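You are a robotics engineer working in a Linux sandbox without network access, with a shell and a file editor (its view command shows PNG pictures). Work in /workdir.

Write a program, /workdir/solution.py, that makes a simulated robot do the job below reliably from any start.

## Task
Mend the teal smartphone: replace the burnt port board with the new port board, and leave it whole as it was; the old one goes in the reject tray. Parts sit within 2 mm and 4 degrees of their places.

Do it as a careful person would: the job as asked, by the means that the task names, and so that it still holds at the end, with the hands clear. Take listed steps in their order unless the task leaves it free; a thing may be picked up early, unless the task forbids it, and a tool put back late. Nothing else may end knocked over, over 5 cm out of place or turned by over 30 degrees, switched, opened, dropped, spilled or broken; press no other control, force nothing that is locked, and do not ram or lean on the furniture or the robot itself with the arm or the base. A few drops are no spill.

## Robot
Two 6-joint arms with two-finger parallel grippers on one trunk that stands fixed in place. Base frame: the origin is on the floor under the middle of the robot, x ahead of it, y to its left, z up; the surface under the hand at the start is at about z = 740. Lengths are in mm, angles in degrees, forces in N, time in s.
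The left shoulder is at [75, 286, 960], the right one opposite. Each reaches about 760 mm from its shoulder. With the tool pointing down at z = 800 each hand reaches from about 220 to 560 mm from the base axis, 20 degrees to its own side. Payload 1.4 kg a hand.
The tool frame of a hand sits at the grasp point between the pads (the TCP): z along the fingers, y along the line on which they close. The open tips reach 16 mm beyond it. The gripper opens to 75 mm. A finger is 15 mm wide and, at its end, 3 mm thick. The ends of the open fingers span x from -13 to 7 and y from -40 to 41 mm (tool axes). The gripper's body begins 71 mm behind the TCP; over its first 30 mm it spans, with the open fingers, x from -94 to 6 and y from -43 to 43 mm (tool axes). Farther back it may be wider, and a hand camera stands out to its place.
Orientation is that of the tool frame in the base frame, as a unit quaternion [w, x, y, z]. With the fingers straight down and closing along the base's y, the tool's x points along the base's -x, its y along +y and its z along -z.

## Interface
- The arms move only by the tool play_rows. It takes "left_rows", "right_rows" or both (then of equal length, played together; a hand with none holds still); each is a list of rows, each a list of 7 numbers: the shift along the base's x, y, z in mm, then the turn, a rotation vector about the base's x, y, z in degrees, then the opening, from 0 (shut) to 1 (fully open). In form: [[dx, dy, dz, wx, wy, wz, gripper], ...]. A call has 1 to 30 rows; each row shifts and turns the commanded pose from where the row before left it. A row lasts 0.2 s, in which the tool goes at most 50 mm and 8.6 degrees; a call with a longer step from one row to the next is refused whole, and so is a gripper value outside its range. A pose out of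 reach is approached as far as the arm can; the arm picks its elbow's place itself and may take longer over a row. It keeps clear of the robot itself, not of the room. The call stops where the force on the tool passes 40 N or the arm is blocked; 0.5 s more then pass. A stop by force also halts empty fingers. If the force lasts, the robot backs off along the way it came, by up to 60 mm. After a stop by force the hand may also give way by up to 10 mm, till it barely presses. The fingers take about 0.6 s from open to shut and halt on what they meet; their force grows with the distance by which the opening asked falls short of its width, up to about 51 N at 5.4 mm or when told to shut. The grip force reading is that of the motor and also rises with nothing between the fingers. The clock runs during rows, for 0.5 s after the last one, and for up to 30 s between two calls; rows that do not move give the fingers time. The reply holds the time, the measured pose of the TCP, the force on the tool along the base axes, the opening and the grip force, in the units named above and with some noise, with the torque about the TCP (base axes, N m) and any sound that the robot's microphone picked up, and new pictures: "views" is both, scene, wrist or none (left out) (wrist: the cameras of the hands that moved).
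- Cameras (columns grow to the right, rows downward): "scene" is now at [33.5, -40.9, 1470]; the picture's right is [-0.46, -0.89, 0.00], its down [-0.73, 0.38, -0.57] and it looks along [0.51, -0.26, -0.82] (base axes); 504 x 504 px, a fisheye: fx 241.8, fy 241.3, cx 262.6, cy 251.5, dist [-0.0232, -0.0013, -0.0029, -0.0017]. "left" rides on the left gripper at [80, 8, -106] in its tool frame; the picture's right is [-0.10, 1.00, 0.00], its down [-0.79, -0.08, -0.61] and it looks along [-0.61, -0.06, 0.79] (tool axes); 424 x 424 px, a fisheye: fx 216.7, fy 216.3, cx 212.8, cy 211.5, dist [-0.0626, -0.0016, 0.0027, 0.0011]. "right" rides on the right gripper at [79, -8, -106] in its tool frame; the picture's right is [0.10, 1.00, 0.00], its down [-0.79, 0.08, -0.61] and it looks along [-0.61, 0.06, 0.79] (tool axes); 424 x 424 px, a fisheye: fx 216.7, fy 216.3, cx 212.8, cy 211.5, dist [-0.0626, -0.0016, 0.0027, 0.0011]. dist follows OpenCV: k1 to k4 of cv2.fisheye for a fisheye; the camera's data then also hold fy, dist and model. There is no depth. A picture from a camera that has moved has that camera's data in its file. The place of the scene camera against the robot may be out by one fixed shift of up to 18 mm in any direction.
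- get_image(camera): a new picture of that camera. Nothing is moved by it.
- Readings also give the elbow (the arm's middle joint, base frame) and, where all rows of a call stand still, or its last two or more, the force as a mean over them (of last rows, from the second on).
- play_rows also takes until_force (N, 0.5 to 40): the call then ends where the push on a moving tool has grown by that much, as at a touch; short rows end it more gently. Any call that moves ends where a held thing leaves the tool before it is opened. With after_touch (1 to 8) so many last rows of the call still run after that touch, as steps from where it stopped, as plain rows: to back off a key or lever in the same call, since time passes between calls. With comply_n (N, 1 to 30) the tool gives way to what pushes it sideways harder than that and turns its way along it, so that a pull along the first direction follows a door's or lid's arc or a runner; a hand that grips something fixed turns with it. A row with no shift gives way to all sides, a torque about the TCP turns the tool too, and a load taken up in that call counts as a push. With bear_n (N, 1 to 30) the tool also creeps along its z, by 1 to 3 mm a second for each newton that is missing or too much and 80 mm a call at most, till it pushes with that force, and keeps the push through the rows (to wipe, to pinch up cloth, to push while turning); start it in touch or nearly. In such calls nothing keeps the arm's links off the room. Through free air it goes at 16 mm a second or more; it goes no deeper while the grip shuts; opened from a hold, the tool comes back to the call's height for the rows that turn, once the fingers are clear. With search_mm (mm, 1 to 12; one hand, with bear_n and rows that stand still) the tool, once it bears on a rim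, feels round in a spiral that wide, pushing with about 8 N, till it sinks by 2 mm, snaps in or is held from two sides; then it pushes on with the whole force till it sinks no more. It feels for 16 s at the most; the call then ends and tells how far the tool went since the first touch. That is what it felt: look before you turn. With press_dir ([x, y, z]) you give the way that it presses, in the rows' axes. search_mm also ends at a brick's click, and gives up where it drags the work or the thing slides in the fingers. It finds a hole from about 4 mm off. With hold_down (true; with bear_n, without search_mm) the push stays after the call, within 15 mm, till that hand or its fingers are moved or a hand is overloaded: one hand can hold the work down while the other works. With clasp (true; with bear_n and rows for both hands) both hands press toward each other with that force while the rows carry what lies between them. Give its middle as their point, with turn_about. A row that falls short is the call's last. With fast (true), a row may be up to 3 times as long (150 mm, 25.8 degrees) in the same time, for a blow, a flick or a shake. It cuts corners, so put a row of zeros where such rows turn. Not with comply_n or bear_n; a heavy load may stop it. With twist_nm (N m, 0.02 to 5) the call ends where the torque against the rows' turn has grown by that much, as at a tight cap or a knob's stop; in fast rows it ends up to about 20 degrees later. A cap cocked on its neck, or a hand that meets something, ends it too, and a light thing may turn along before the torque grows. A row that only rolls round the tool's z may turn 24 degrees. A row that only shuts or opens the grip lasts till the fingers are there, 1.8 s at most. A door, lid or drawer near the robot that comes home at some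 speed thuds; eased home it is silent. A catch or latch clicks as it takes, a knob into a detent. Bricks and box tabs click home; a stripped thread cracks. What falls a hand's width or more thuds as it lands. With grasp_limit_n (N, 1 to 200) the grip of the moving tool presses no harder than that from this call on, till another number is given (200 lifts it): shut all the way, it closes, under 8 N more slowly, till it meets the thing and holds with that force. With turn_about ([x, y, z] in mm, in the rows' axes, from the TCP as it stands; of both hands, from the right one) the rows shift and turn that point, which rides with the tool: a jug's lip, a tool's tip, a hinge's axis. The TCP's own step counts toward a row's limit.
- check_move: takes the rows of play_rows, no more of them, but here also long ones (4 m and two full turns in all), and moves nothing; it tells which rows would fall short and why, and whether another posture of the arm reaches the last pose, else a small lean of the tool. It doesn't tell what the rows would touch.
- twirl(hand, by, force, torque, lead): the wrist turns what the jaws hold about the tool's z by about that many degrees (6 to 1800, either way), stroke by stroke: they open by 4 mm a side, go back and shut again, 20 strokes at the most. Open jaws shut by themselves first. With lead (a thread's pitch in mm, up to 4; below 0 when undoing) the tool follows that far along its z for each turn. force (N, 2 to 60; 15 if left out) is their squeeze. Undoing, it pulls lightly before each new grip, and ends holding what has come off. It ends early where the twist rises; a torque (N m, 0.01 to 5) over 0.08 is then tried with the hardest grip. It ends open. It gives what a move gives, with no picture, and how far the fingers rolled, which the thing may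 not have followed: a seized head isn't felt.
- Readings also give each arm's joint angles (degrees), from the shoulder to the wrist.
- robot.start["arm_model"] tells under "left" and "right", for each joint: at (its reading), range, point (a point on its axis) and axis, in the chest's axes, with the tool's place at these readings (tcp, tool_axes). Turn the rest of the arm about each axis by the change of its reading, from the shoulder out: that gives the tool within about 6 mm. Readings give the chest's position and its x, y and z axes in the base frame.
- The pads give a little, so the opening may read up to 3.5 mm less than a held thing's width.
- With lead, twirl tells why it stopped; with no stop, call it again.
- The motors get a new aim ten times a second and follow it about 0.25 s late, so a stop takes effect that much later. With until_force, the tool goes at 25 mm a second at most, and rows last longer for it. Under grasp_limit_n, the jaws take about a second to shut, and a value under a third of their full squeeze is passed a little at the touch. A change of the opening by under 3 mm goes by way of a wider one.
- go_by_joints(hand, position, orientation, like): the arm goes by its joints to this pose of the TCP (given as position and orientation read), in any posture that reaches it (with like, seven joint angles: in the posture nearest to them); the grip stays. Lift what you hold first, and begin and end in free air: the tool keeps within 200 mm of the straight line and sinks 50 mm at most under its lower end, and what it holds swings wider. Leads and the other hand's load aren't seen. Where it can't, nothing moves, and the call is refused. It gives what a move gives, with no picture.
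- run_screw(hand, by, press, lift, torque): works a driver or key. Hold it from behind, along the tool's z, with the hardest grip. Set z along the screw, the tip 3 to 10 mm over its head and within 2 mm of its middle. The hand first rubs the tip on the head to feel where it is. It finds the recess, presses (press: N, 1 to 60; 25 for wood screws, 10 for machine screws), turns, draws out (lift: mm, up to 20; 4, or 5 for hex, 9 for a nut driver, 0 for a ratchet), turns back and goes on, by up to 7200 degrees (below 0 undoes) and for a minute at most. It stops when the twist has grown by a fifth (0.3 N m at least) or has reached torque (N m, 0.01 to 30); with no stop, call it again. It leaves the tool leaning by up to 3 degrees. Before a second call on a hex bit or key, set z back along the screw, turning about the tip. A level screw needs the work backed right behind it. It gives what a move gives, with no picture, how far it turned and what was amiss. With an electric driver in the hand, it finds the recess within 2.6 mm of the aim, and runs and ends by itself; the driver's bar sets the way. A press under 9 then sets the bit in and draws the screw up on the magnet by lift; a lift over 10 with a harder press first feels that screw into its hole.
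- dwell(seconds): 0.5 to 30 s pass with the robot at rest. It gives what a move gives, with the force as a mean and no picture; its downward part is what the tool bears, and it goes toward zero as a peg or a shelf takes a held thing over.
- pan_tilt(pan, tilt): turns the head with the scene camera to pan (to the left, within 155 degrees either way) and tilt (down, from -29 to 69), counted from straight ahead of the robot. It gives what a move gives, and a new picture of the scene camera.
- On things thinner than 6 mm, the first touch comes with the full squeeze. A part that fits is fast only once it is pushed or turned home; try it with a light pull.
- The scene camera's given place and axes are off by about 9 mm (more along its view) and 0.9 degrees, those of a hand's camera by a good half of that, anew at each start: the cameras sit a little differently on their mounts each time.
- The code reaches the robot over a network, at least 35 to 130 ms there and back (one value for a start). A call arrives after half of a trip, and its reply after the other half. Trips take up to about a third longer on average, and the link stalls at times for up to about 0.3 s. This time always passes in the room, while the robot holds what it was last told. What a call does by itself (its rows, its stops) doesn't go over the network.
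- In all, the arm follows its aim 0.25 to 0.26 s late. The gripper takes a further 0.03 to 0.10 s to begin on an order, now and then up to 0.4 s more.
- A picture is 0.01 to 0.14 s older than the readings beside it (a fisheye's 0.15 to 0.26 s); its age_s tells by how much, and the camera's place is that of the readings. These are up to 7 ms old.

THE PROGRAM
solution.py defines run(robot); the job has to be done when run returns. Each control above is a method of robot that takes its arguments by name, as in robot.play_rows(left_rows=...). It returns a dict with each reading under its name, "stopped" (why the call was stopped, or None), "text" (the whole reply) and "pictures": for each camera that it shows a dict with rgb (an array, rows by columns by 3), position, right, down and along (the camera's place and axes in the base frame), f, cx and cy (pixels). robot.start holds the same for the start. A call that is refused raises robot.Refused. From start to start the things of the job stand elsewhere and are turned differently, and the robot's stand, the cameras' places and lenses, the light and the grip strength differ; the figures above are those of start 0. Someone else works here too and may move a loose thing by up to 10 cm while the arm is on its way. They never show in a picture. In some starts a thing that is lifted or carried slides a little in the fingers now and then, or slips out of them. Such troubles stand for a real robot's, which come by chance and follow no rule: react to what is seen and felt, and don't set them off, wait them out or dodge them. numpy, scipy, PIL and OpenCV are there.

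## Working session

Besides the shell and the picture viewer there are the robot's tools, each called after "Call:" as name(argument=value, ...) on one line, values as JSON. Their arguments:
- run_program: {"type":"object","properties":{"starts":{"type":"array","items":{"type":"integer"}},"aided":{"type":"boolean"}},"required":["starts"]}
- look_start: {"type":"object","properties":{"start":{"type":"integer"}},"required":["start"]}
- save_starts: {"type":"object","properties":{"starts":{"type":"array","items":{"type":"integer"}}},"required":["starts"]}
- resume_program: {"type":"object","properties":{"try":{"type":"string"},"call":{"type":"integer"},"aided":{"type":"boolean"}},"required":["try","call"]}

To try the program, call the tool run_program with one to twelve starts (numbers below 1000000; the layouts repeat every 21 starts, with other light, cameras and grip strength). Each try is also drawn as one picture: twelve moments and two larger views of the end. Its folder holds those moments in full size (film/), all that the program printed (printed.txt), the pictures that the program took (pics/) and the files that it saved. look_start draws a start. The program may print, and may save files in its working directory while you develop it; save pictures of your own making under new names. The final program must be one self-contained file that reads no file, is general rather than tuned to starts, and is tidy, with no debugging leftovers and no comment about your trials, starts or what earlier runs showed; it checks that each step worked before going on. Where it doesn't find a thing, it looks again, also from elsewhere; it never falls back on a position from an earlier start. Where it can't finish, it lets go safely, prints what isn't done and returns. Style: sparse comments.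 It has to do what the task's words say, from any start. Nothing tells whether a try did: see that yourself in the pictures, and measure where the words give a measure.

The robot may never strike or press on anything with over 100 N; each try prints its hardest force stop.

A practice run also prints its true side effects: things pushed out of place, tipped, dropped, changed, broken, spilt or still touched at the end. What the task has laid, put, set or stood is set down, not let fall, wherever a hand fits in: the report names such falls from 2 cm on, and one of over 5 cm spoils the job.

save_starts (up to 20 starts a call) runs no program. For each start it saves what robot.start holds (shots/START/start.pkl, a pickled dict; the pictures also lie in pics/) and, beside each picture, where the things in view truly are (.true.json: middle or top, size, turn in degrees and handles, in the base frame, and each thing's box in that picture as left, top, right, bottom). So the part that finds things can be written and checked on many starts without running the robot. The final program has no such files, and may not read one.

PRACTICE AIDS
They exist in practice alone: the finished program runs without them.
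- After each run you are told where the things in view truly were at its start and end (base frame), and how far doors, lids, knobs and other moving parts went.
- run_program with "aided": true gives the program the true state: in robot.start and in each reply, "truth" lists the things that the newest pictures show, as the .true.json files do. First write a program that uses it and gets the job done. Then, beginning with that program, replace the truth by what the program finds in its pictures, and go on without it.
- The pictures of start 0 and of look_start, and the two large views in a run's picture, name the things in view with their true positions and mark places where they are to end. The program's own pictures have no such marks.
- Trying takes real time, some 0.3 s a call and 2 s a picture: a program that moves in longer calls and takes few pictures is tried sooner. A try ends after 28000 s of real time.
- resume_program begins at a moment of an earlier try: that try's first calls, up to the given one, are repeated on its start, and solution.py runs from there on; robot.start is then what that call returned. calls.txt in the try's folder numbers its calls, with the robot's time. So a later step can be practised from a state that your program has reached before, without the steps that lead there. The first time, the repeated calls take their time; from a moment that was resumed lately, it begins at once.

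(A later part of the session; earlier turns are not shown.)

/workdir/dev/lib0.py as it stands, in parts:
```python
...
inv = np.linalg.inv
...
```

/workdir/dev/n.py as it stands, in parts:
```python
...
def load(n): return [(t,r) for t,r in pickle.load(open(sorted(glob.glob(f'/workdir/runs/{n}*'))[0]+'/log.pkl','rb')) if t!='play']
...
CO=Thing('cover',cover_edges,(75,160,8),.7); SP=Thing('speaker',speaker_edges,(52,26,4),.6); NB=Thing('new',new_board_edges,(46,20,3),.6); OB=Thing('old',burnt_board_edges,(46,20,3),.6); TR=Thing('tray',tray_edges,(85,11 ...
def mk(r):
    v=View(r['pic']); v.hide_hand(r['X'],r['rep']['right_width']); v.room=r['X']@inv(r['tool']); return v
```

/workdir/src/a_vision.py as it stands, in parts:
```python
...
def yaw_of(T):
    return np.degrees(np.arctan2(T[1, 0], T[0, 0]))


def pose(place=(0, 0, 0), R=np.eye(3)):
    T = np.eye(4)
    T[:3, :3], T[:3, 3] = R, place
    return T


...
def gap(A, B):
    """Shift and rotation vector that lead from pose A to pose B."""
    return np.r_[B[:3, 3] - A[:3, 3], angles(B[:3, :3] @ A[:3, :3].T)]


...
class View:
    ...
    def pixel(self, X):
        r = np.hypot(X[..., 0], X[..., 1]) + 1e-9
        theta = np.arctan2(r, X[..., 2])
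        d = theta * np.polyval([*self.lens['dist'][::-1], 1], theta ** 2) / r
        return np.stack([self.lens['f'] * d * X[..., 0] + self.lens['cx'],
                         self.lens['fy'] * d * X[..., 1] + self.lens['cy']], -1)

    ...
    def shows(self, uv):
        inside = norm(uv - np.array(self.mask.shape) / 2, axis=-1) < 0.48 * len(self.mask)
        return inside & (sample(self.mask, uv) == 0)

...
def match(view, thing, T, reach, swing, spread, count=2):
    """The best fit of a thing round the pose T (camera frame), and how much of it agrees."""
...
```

View /workdir/tmp/a.png

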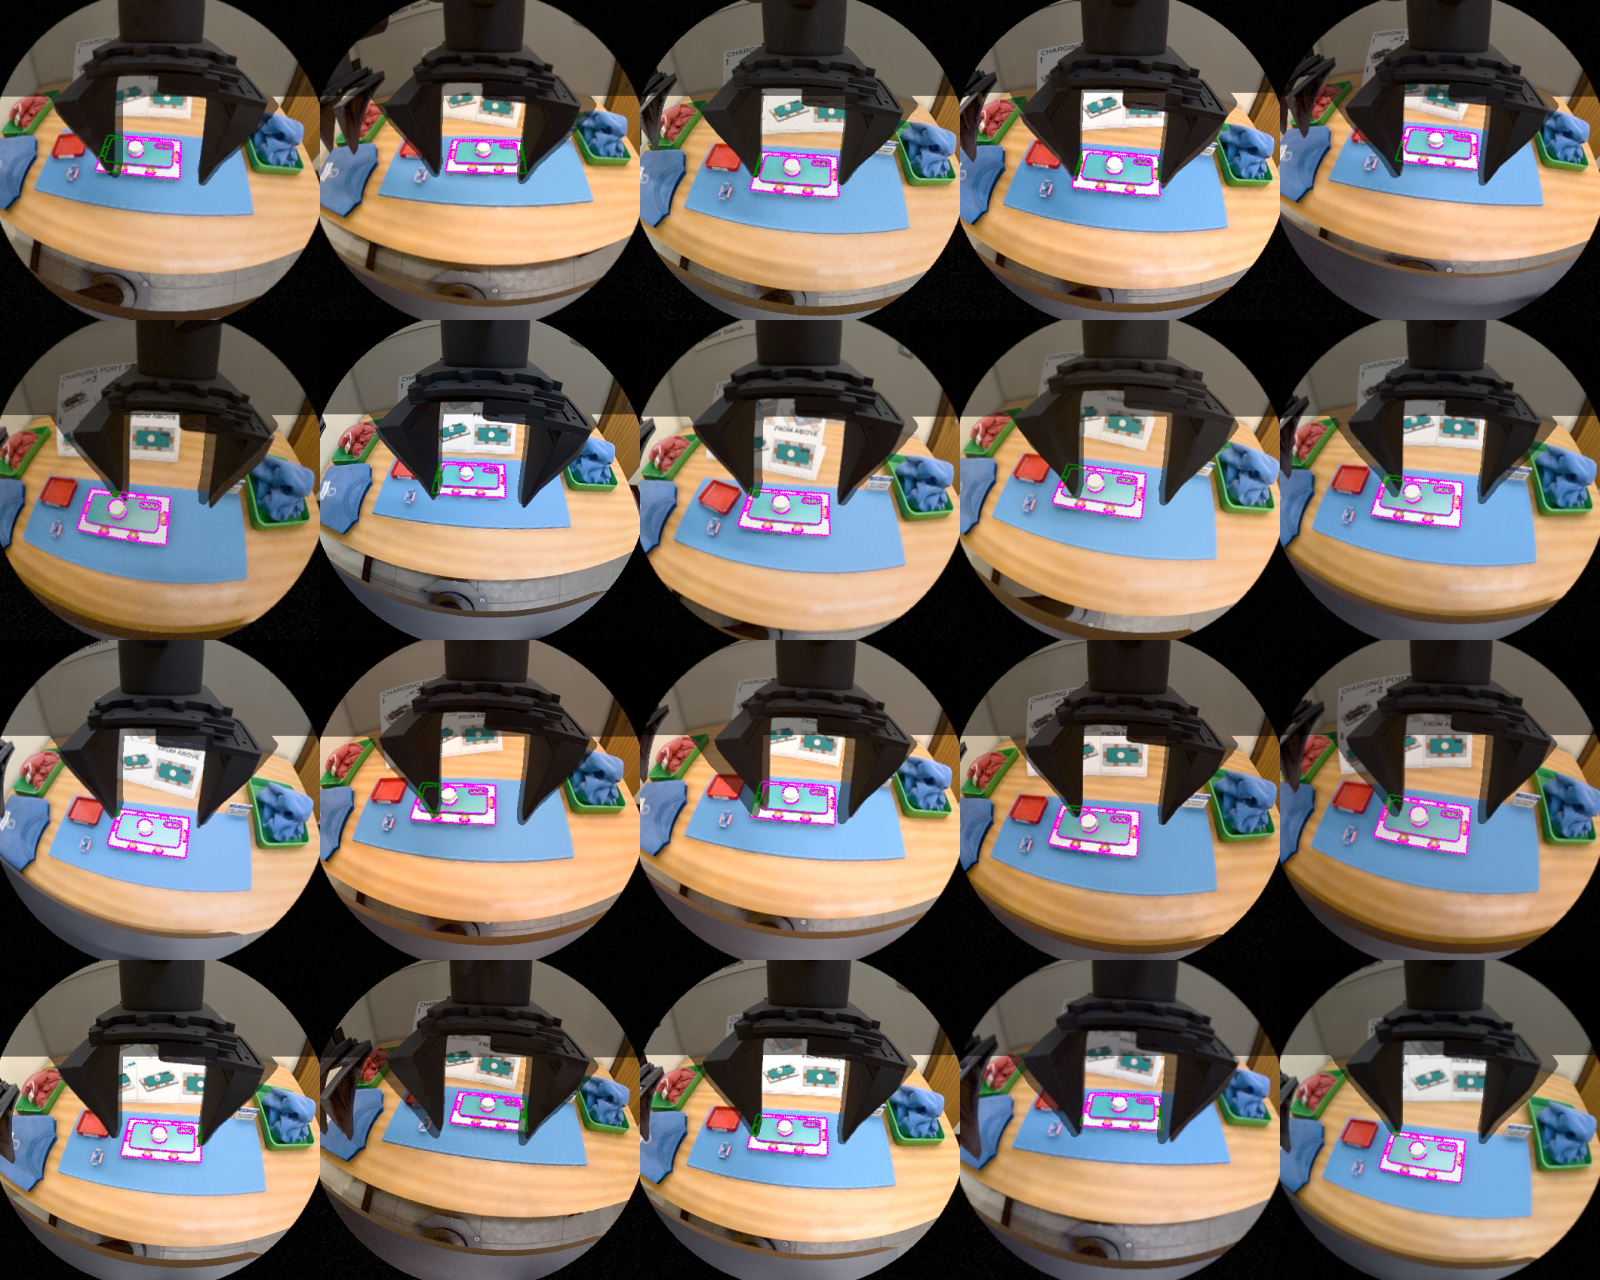

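```bash
cd /workdir; cat > dev/q.py <<'E'
exec(open('/workdir/dev/n.py').read())
ims=[]
for n in ('012_start5','012_start10'):
  for i,(t,r) in enumerate([x for x in load(n) if 'pic' in x[1]]):
    v=mk(r); H=r['Hw']; out=f'{i:2d} {t:11s}'
    if t=='f': continue
    for th,p in ((HO,(0,0,748)),(CO,(-25,-195,748)),(SP,(-98,50,748)),(NB,(-70,165,757)),(OB,(35,205,752)),(TR,(35,205,748))):
        T0=v.room@H@pose(p); t0=time.time()
        if not v.shows(v.pixel(T0[None,:3,3]))[0] and th not in (HO,TR): out+=f' | {th.name:7s}'+' '*24; continue
        if th is HO: T,g=match(v,th,T0,12,4,(8,8,4,1.5,1.5,4),1)
        else: T,g=match(v,th,T0@pose([30,-40,0]),110,180,(10,10,2,1.5,1.5,10),4)
        d=gap(T0,T); d=np.r_[(inv(T0)@T)[:3,3],yaw_of(inv(T0)@T)]
        out+=f' | {th.name:7s} {g:.2f} '+' '.join(f'{x:4.0f}' for x in d)
    print(out)
E
time python dev/q.py
```

```text
 3 v           | holder  1.00   -4    3   -1   -0 | cover                           | speaker                         | new     0.58   -3    1    3    1 | old                             | tray    0.53  -41 -153    3   89
 4 cover       | holder  0.99    0    0   -0   -0 | cover                           | speaker 0.25  122 -112    0  138 | new                             | old     0.22  -44 -117   -1   71 | tray    0.55  -32 -156    1  -92
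 5 cover held  | holder  0.95   -1    1    1    0 | cover                           | speaker 0.23  128 -103   -1   92 | new                             | old                             | tray    0.48  -36 -151   -3  -90
 6 cover held  | holder  0.19    5  -11    2   -1 | cover   0.32  -14  -19   -8  179 | speaker                         | new                             | old                             | tray    0.08   97 -148   -0  -17
 7 cover mat   | holder  0.61    3   -5   -2   -1 | cover   0.80    0   -0    1   -0 | speaker                         | new                             | old                             | tray    0.32    6 -156   -0 -176
 8 sp bay      | holder  0.99   -0   -1    1   -0 | cover                           | speaker 0.81   98   17   16   -0 | new                             | old     0.46   15 -148   -0   91 | tray    0.91   12  -14   -4  -90
 9 sp bay      | holder  1.00   -0    1    0   -0 | cover                           | speaker 0.81   98   18   17    0 | new                             | old     0.55   16 -145   -3   91 | tray    0.45  -35 -153    0  -89
10 sp held     | holder  0.98   -0    0    0    0 | cover                           | speaker 0.87   98   17   17    0 | new                             | old     0.38   17 -145   -3   91 | tray    0.48  -35 -152   -3   90
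11 sp held     | holder  0.99   -0   -1    1   -0 | cover                           | speaker 0.45  128  -21    8   88 | new     0.73    0    5   -5    2 | old                             | tray    0.55  -35 -152   -3   92
12 sp mat      | holder  0.97   -0   -0   -0    0 | cover                           | speaker 1.00    1    0   -3    0 | new     0.70   -0    1   -2    1 | old                             | tray    0.57  -36 -152   -3  -87
13 old bay     | holder  0.97    1   -2    0   -0 | cover                           | speaker 0.97    1   -1   -3   -0 | new                             | old     0.62  -31 -136    0   -0 | tray    0.49  -34 -155    0  -91
14 old bay     | holder  0.99   -0    1   -0    0 | cover                           | speaker 0.99   -1    1   -4    1 | new                             | old     0.64  -33 -132    1    1 | tray    0.44  -35 -152   -1  -89
15 old held    | holder  1.00   -0    2    0    0 | cover                           | speaker 1.00   -1    2   -3    0 | new                             | old     0.57  -37 -131    1    0 | tray    0.48  -36 -151   -2  -90
16 tray        | holder  0.70    1   -1    1    0 | cover                           | speaker 0.77    3   -1    2    2 | new     0.62    2   -1    1    0 | old     0.40  -17   21    1   59 | tray    1.00    0    0    2 -180
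17 old tray    | holder  0.70    0   -0    1   -0 | cover                           | speaker 0.76    1   -1    0    1 | new     0.59   -1    0   -1    0 | old     0.71    2   -1    2   54 | tray    1.00    0    1    3 -180
18 new         | holder  0.69   -1   -0    1   -0 | cover                           | speaker 0.65   -1   -2   -4    0 | new     0.92   -2    1   -2    0 | old     0.71    1   -1    2   56 | tray    0.98    1    3   -1 -180
19 new         | holder  0.00  -11  -11   -0   -4 | cover                           | speaker                         | new     0.92   -1    1    2    1 | old     0.68    4    5    1   55 | tray    0.90    1    4    4 -179
20 new         | holder  0.00  -11  -11   -0   -4 | cover                           | speaker                         | new     0.76    0   -0    2    1 | old     0.81    6    2    0   54 | tray    0.66   14   28   -3  -10
21 new         | holder  0.55   -1   -0    1    0 | cover                           | speaker 0.65   -2   -2   -4    0 | new     0.89   -2    1   -1   -0 | old     0.67   -1   -2    3   55 | tray    0.98    1    3   -1   -0
22 new         | holder  0.48   -0   -0    2   -0 | cover                           | speaker 0.63   -1   -2   -2    0 | new     0.88   -2    1   -1   -0 | old     0.75   -1   -2    2   55 | tray    0.95    1    3   -1  180
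23 new held    | holder  0.47   -1   -0    3    0 | cover                           | speaker 0.62   -1   -2   -1   -2 | new     0.93   -2    1   -1    0 | old     0.74   -1   -1    1   55 | tray    0.98    0    3   -0 -180
24 new held    | holder  0.57   -1   -0    1    0 | cover                           | speaker 0.55   -1   -3   -1   -0 | new     0.38  108   44   -2 -124 | old     0.72   -1   -2    4   55 | tray    0.94    2    3   -1  180
25 new held    | holder  0.83    2   -3    1   -0 | cover                           | speaker 0.95    2   -2   -4   -0 | new                             | old     0.62    4   -3   -2   56 | tray    0.35  -33 -147    1  -91
26 new held    | holder  0.99   -2    2   -0    0 | cover                           | speaker 0.99   -2    2   -4    0 | new                             | old     0.42  -45 -110    2 -164 | tray    0.45  -37 -151   -3  -90
27 new held    | holder  0.99   -0   -0    0    0 | cover                           | speaker 0.99   -1   -0   -3    0 | new                             | old     0.42   17 -146   -3   91 | tray    0.47  -36 -153   -2  -91
28 new in      | holder  1.00    1   -0   -3   -0 | cover                           | speaker 1.00    0    0   -6    0 | new                             | old     0.39   17 -146   -4   92 | tray    0.48  -35 -153   -4   89
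29 new bay     | holder  0.98    1   -1    3   -0 | cover                           | speaker 1.00    0   -1   -1    0 | new                             | old     0.62    4    3   -2   57 | tray    0.45  -34 -154    2  -89
30 sp mat      | holder  1.00   -1    1   -0    0 | cover                           | speaker 0.98    0    2   -4    0 | new     0.57   78  -87   -0    1 | old                             | tray    0.55  -37 -150   -3  -89
31 sp mat      | holder  0.79   -4    1    0   -0 | cover                           | speaker 0.95   -2    1   -4   -0 | new     0.58   79  -85    0   -2 | old                             | tray    0.51  -39 -153   -2  -87
32 sp held     | holder  0.99   -3   -1    2   -0 | cover                           | speaker 0.40  129  -18   -1   92 | new     0.53   78  -89   -0    1 | old                             | tray    0.49  -33 -150   -6  -87
33 sp held     | holder  0.82   -1   -4   -0   -0 | cover                           | speaker 0.50   78  -19    6   89 | new                             | old     0.67    2   -5   -4   58 | tray    0.48  -36 -155   -2  -92
34 sp held     | holder  1.00   -1    3    0    0 | cover                           | speaker 0.37   78  -16    8  -93 | new                             | old     0.44   16 -143   -3   91 | tray    0.45  -36 -151   -0  -90
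35 sp held     | holder  0.99   -0    0    0    0 | cover                           | speaker 0.45   81  -17    9   90 | new                             | old     0.40   17 -145   -3   93 | tray    0.47  -35 -152   -2   91
36 sp in       | holder  1.00    0   -1   -3   -0 | cover                           | speaker 0.72   99   18   14   -2 | new                             | old     0.42   16 -148   -3   93 | tray    0.45  -35 -154   -4  -91
37 sp bay      | holder  1.00    1   -1    4   -0 | cover                           | speaker 0.53   99   29    2    1 | new                             | old     0.64    3    1   -1 -126 | tray    0.42  -34 -154    3  -90
38 cover mat   | holder  0.61    3   -5   -3   -0 | cover   0.81    1   -0   -1   -0 | speaker                         | new                             | old                             | tray    0.32    8 -160   -1 -179
39 cover held  | holder  0.24    3   -9    1   -1 | cover   0.30  -17  -17  -11  179 | speaker                         | new                             | old                             | tray    0.00   82 -148    0 -116
40 cover held  | holder  0.81   -0    0   -2    0 | cover                           | speaker 0.43  131  -99   -3  -90 | new                             | old     0.61    2   -2   -1   55 | tray    0.40   74 -156   -3  -89
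41 cover held  | holder  0.84   -0    1    0    0 | cover                           | speaker 0.36  131 -101   -6  -90 | new                             | old                             | tray    0.42   73 -158   -2  -90
42 cover held  | holder  0.85   -0    0   -0   -0 | cover                           | speaker 0.29  129 -104   -4   91 | new                             | old                             | tray    0.37   66 -162    2  -90
43 cover in    | holder  0.85    0   -0   -3   -0 | cover                           | speaker 0.32  130 -106   -8   90 | new                             | old                             | tray    0.43   66 -148   -0  -88
44 end         | holder  0.94    1   -1    4   -0 | cover                           | speaker 0.34  129 -105    5   89 | new                             | old     0.53    5    6   -1   55 | tray    0.53  -35 -152    2  -88
 3 v           | holder  1.00   -1   -1    1   -2 | cover                           | speaker 0.27  124 -105    1   96 | new     0.61    5    4   -4   -2 | old                             | tray    0.55  -36 -158    2   87
 4 cover       | holder  0.99    0    2    0   -0 | cover                           | speaker 0.32  124 -101    7   89 | new                             | old     0.37  -77  -14   -1 -121 | tray    0.50  -33 -151   -1   90
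 5 cover held  | holder  0.96   -1    0    0   -0 | cover                           | speaker 0.27  124 -106   -8   90 | new                             | old                             | tray    0.48  -34 -150   -4  -93
 6 cover held  | holder  0.37   10   -8    1   -0 | cover   0.27  -25  -65   -6   -0 | speaker                         | new                             | old                             | tray    0.47  166 -128    3 -141
 7 cover mat   | holder  0.52   10  -10    1   -0 | cover   0.86    0   -3    3   -1 | speaker                         | new                             | old                             | tray    0.47  161 -129    3 -140
 8 sp bay      | holder  1.00   -3    1    0    0 | cover                           | speaker 0.85   94   18   16    0 | new                             | old     0.45   11 -145   -2   90 | tray    0.52  -38 -152   -0   90
 9 sp bay      | holder  0.99    0    0    0   -0 | cover                           | speaker 0.84   98   17   17    0 | new                             | old     0.53   15 -146   -1   90 | tray    0.49  -34 -152   -1   90
10 sp held     | holder  1.00   -0    0   -0    0 | cover                           | speaker 0.91   97   16   18    0 | new                             | old                             | tray    0.54  -34 -153   -2   90
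11 sp held     | holder  0.97    0   -4    0   -0 | cover                           | speaker 0.41  123   20    2   10 | new     0.84    0   -2   -3    0 | old                             | tray    0.84    1   -1   -0   -0
12 sp mat      | holder  0.98   -0   -4   -0   -0 | cover                           | speaker 0.99    0    0   -3    0 | new     0.80    0   -1   -4   -0 | old                             | tray    0.63  -35 -155   -4   90
13 old bay     | holder  1.00    1    2   -0   -0 | cover                           | speaker 0.99   -0    6   -4   -0 | new                             | old     0.68  -33 -131    0    0 | tray    0.48  -33 -151   -1   90
14 old bay     | holder  0.99   -1    3    0    0 | cover                           | speaker 0.99   -2    7   -3    0 | new                             | old     0.67  -35 -131    3   -0 | tray    0.51  -35 -151   -0  -90
15 old held    | holder  1.00   -1   -0    0    0 | cover                           | speaker 1.00   -3    4   -3    0 | new                             | old                             | tray    0.52  -35 -153   -2  -90
16 tray        | holder  0.44   -7    1    2    0 | cover                           | speaker                         | new     0.69   -7    1   -0   -0 | old     0.39   -9   14    4   21 | tray    0.95   -7    3    1    0
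17 old tray    | holder  0.48   -7    2    3   -0 | cover                           | speaker                         | new     0.68   -7    2    1   -0 | old     0.75    4   -3    2 -159 | tray    0.94   -3    4    2 -180
18 new         | holder  0.69   -4   -1    0   -0 | cover                           | speaker 0.86   -4    2    2    1 | new     0.93   -5   -0   -3    1 | old     0.78    9   -3   -4   20 | tray    0.94    3    3   -3   -0
19 new         | holder  0.00  -11  -11    0   -4 | cover                           | speaker                         | new     0.91  -10    1   -0    1 | old     0.69    5   -1   -4 -160 | tray    0.84   -3    4   -2    0
20 new         | holder  0.00  -11  -11    0   -4 | cover                           | speaker                         | new     0.77   -9   -1    0    2 | old     0.75    7   -3   -4   19 | tray    0.38   11   63    2   -5
21 new         | holder  0.56   -5   -1   -1   -0 | cover                           | speaker 0.82   -4    2    2    1 | new     0.94   -6   -0   -3    1 | old     0.72    9   -2   -5   20 | tray    0.94    2    3   -3  180
22 new         | holder  0.48   -5   -2    2    0 | cover                           | speaker 0.80   -5    2    1    1 | new     0.92   -6   -0   -2    1 | old     0.69    9   -2   -4   20 | tray    0.96    1    3   -2 -180
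23 new held    | holder  0.48   -5   -1    1    0 | cover                           | speaker 0.80   -5    2    1    1 | new     0.91   -0    0   -2    1 | old     0.68   10   -2   -4   20 | tray    0.96    2    3   -2  180
24 new held    | holder  0.58   -6   -1   -1   -0 | cover                           | speaker 0.78   -5    2    3    1 | new     0.41  117   37   -6 -158 | old     0.76    9   -3   -3   20 | tray    0.90    5    4   -5 -179
25 new held    | holder  1.00    2   -3    1   -0 | cover                           | speaker 0.99    1    2   -3   -0 | new                             | old     0.39  -33 -117   -2 -105 | tray    0.49  -32 -156    0   89
26 new held    | holder  0.99   -1    2   -1    0 | cover                           | speaker 1.00   -3    6   -4    1 | new                             | old                             | tray    0.52  -35 -151   -1  -90
27 new held    | holder  0.99   -0    0   -0   -0 | cover                           | speaker 1.00   -2    5   -3    0 | new                             | old                             | tray    0.51  -35 -153   -2  -90
28 new in      | holder  0.99   -0   -1   -3   -0 | cover                           | speaker 0.99   -1    4   -6   -0 | new                             | old                             | tray    0.51  -34 -154   -5  -90
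29 new bay     | holder  1.00    0   -2    4   -0 | cover                           | speaker 1.00   -1    3   -0    0 | new                             | old     0.25  -45 -106   -0 -174 | tray    0.52  -34 -154    2  -90
30 sp mat      | holder  0.96    1   -2   -0    0 | cover                           | speaker 1.00    1    2   -4    1 | new     0.70   75  -97   -1   -1 | old                             | tray    0.58  -36 -155   -2  -88
31 sp mat      | holder  0.82   -3    0    1   -0 | cover                           | speaker 0.99   -2    5   -4    0 | new     0.56   71  -96    2   -1 | old                             | tray    0.54  -39 -153   -3   92
32 sp held     | holder  0.99   -2   -2    1   -0 | cover                           | speaker 1.00   -1    2   -4   -0 | new                             | old     0.76   13   -3   -5   23 | tray    0.97    6    3   -4  180
33 sp held     | holder  1.00   -2    2   -1   -0 | cover                           | speaker 0.99   -3    7   -6   -0 | new                             | old                             | tray    0.55  -35 -150   -2  -90
34 sp held     | holder  1.00   -1    2    1    0 | cover                           | speaker 1.00   -2    6   -4    0 | new                             | old                             | tray    0.56  -35 -150   -1  -90
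35 sp held     | holder  0.99   -1    0   -0   -0 | cover                           | speaker 0.99   -2    4   -4    0 | new                             | old                             | tray    0.57  -35 -152   -2  -90
36 sp in       | holder  1.00    0   -1   -3   -0 | cover                           | speaker 1.00   -1    3   -6   -0 | new                             | old                             | tray    0.38  102  -27   -3  179
37 sp bay      | holder  0.50   -4   11    8    2 | cover                           | speaker 1.00   -3    3    0    0 | new                             | old                             | tray    0.33  100  -48   -4  -11
38 cover mat   | holder  0.31   -7   -2   12   -6 | cover   0.26    5   -9    2   -2 | speaker                         | new                             | old                             | tray    0.27  101 -172   -1 -177
39 cover held  | holder  0.00  -11   -9    0    4 | cover   0.60   -1  -11    1    2 | speaker                         | new                             | old                             | tray    0.16   63 -149   -0  -99
40 cover held  | holder  0.12    4  -17   -0    2 | cover                           | speaker 0.90    8   -8  -14   -1 | new                             | old                             | tray    0.34   99  -53   -4  168
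41 cover held  | holder  0.11    7  -16    8   -0 | cover                           | speaker 0.95    7   -6  -15   -0 | new                             | old                             | tray    0.37   98  -46   -4  169
42 cover held  | holder  0.13    4  -16   -2    1 | cover                           | speaker 0.95    7   -5  -15   -0 | new                             | old                             | tray    0.35   98  -55   -7  -10
43 cover in    | holder  0.09   -9   -7    0    8 | cover                           | speaker 0.33   19  -14    1 -180 | new                             | old                             | tray    0.34   97 -130    1 -177
44 end         | holder  0.11  -11  -17    6    3 | cover                           | speaker 0.94    9   -8  -13   -1 | new     0.19  102   -2   -1  -18 | old     0.62   17  -32   -2 -163 | tray    0.89   23  -34   -0  -90
real	1m19.292s
user	1m8.632s
sys	0m2.716s
```

```bash
cd /workdir; cat > dev/q.py <<'E'
exec(open('/workdir/dev/n.py').read())
for n in ('012_start5','012_start10','011_start1','011_start7'):
  for i,(t,r) in enumerate([x for x in load(n) if 'pic' in x[1]]):
    if t=='f' or i>15: continue
    v=mk(r); H=r['Hw']; out=f'{n} {i:2d} {t:11s}'
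    Th,g=match(v,HO,v.room@H@pose([0,0,748]),16,4,(8,8,4,1.5,1.5,4),1)
    if g<0.85: continue
    for th,p,tags in ((CO,(0,0,19),('v','cover','cover held')),(SP,(0,63.5,22),('sp bay',)),(SP,(-98,50,0),('sp mat','old bay','old held')),(OB,(0,63.5,19),('old bay',))):
        if t not in tags: continue
        T0=Th@pose(p)
        T,g=match(v,th,T0,8,8,(10,10,10,.3,.3,10),2)
        d=np.r_[(inv(T0)@T)[:3,3],yaw_of(inv(T0)@T)]
        out+=f' | {th.name:7s} {g:.2f} '+' '.join(f'{x:5.1f}' for x in d)
        if p[0]==0:
            T,g=match(v,th,T0,8,8,(10,10,.01,.3,.3,10),2)
            d=np.r_[(inv(T0)@T)[:3,3],yaw_of(inv(T0)@T)]
            out+=f' z fixed {g:.2f} '+' '.join(f'{x:5.1f}' for x in d)
    print(out)
E
time python dev/q.py
```

```text
012_start5  3 v           | cover   0.82   0.3   0.3  -0.8  -0.1 z fixed 0.81   0.2   0.1  -0.0  -0.1
012_start5  4 cover       | cover   0.90   0.0   0.3  -0.3  -0.0 z fixed 0.90   0.0   0.2  -0.0  -0.0
012_start5  5 cover held  | cover   0.84   0.1   0.2  -0.2  -0.0 z fixed 0.83   0.0   0.2  -0.0   0.0
012_start5  8 sp bay      | speaker 0.86  -0.0   2.0  -3.4   0.5 z fixed 0.82   0.1   0.1  -0.0   0.9
012_start5  9 sp bay      | speaker 0.85  -0.1   2.2  -3.5   0.5 z fixed 0.82  -0.1   0.1  -0.0   1.1
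012_start5 10 sp held    
012_start5 11 sp held    
012_start5 12 sp mat      | speaker 1.00   1.6   0.7  -3.7   0.2
012_start5 13 old bay     | speaker 0.97  -1.0   0.7  -5.0   0.3 | old     0.60   0.1   0.1  -0.2  -1.2 z fixed 0.60   0.1  -0.0  -0.0  -1.3
012_start5 14 old bay     | speaker 0.99  -0.8   0.6  -3.9   0.4 | old     0.51   0.2  -0.5   1.4  -2.8 z fixed 0.50  -0.0   0.3   0.0  -2.4
012_start5 15 old held    | speaker 1.00  -1.0   0.6  -4.4   0.3
012_start10  3 v           | cover   0.84   0.2   0.3  -0.4  -0.0 z fixed 0.84   0.1   0.2  -0.0  -0.0
012_start10  4 cover       | cover   0.92   0.0   0.2  -0.2  -0.0 z fixed 0.93   0.0   0.1  -0.0   0.0
012_start10  5 cover held  | cover   0.87  -0.1  -0.0  -0.1   0.1 z fixed 0.88  -0.1  -0.0  -0.0   0.1
012_start10  8 sp bay      | speaker 0.91  -0.4   2.0  -3.4  -0.3 z fixed 0.89  -0.0   0.1  -0.0  -0.2
012_start10  9 sp bay      | speaker 0.90  -0.5   2.0  -3.2   0.2 z fixed 0.84  -0.1   0.0  -0.0   0.4
012_start10 10 sp held    
012_start10 11 sp held    
012_start10 12 sp mat      | speaker 0.99   0.2   4.4  -3.6   0.3
012_start10 13 old bay     | speaker 1.00  -2.3   5.0  -5.1   0.2 | old     0.50  -0.0  -0.5   0.1  -0.2 z fixed 0.53  -0.0   0.5  -0.0   2.6
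012_start10 14 old bay     | speaker 0.99  -2.3   4.7  -4.7   0.2 | old     0.51   0.2  -0.9   0.5   0.1 z fixed 0.50   0.1  -0.6   0.0   0.2
012_start10 15 old held    | speaker 1.00  -2.1   4.4  -3.8   0.2Traceback (most recent call last):
  File "/workdir/dev/q.py", line 5, in <module>
    v=mk(r); H=r['Hw']; out=f'{n} {i:2d} {t:11s}'
  File "<string>", line 20, in mk
KeyError: 'tool'

real	0m4.091s
user	0m2.888s
sys	0m0.147s
```

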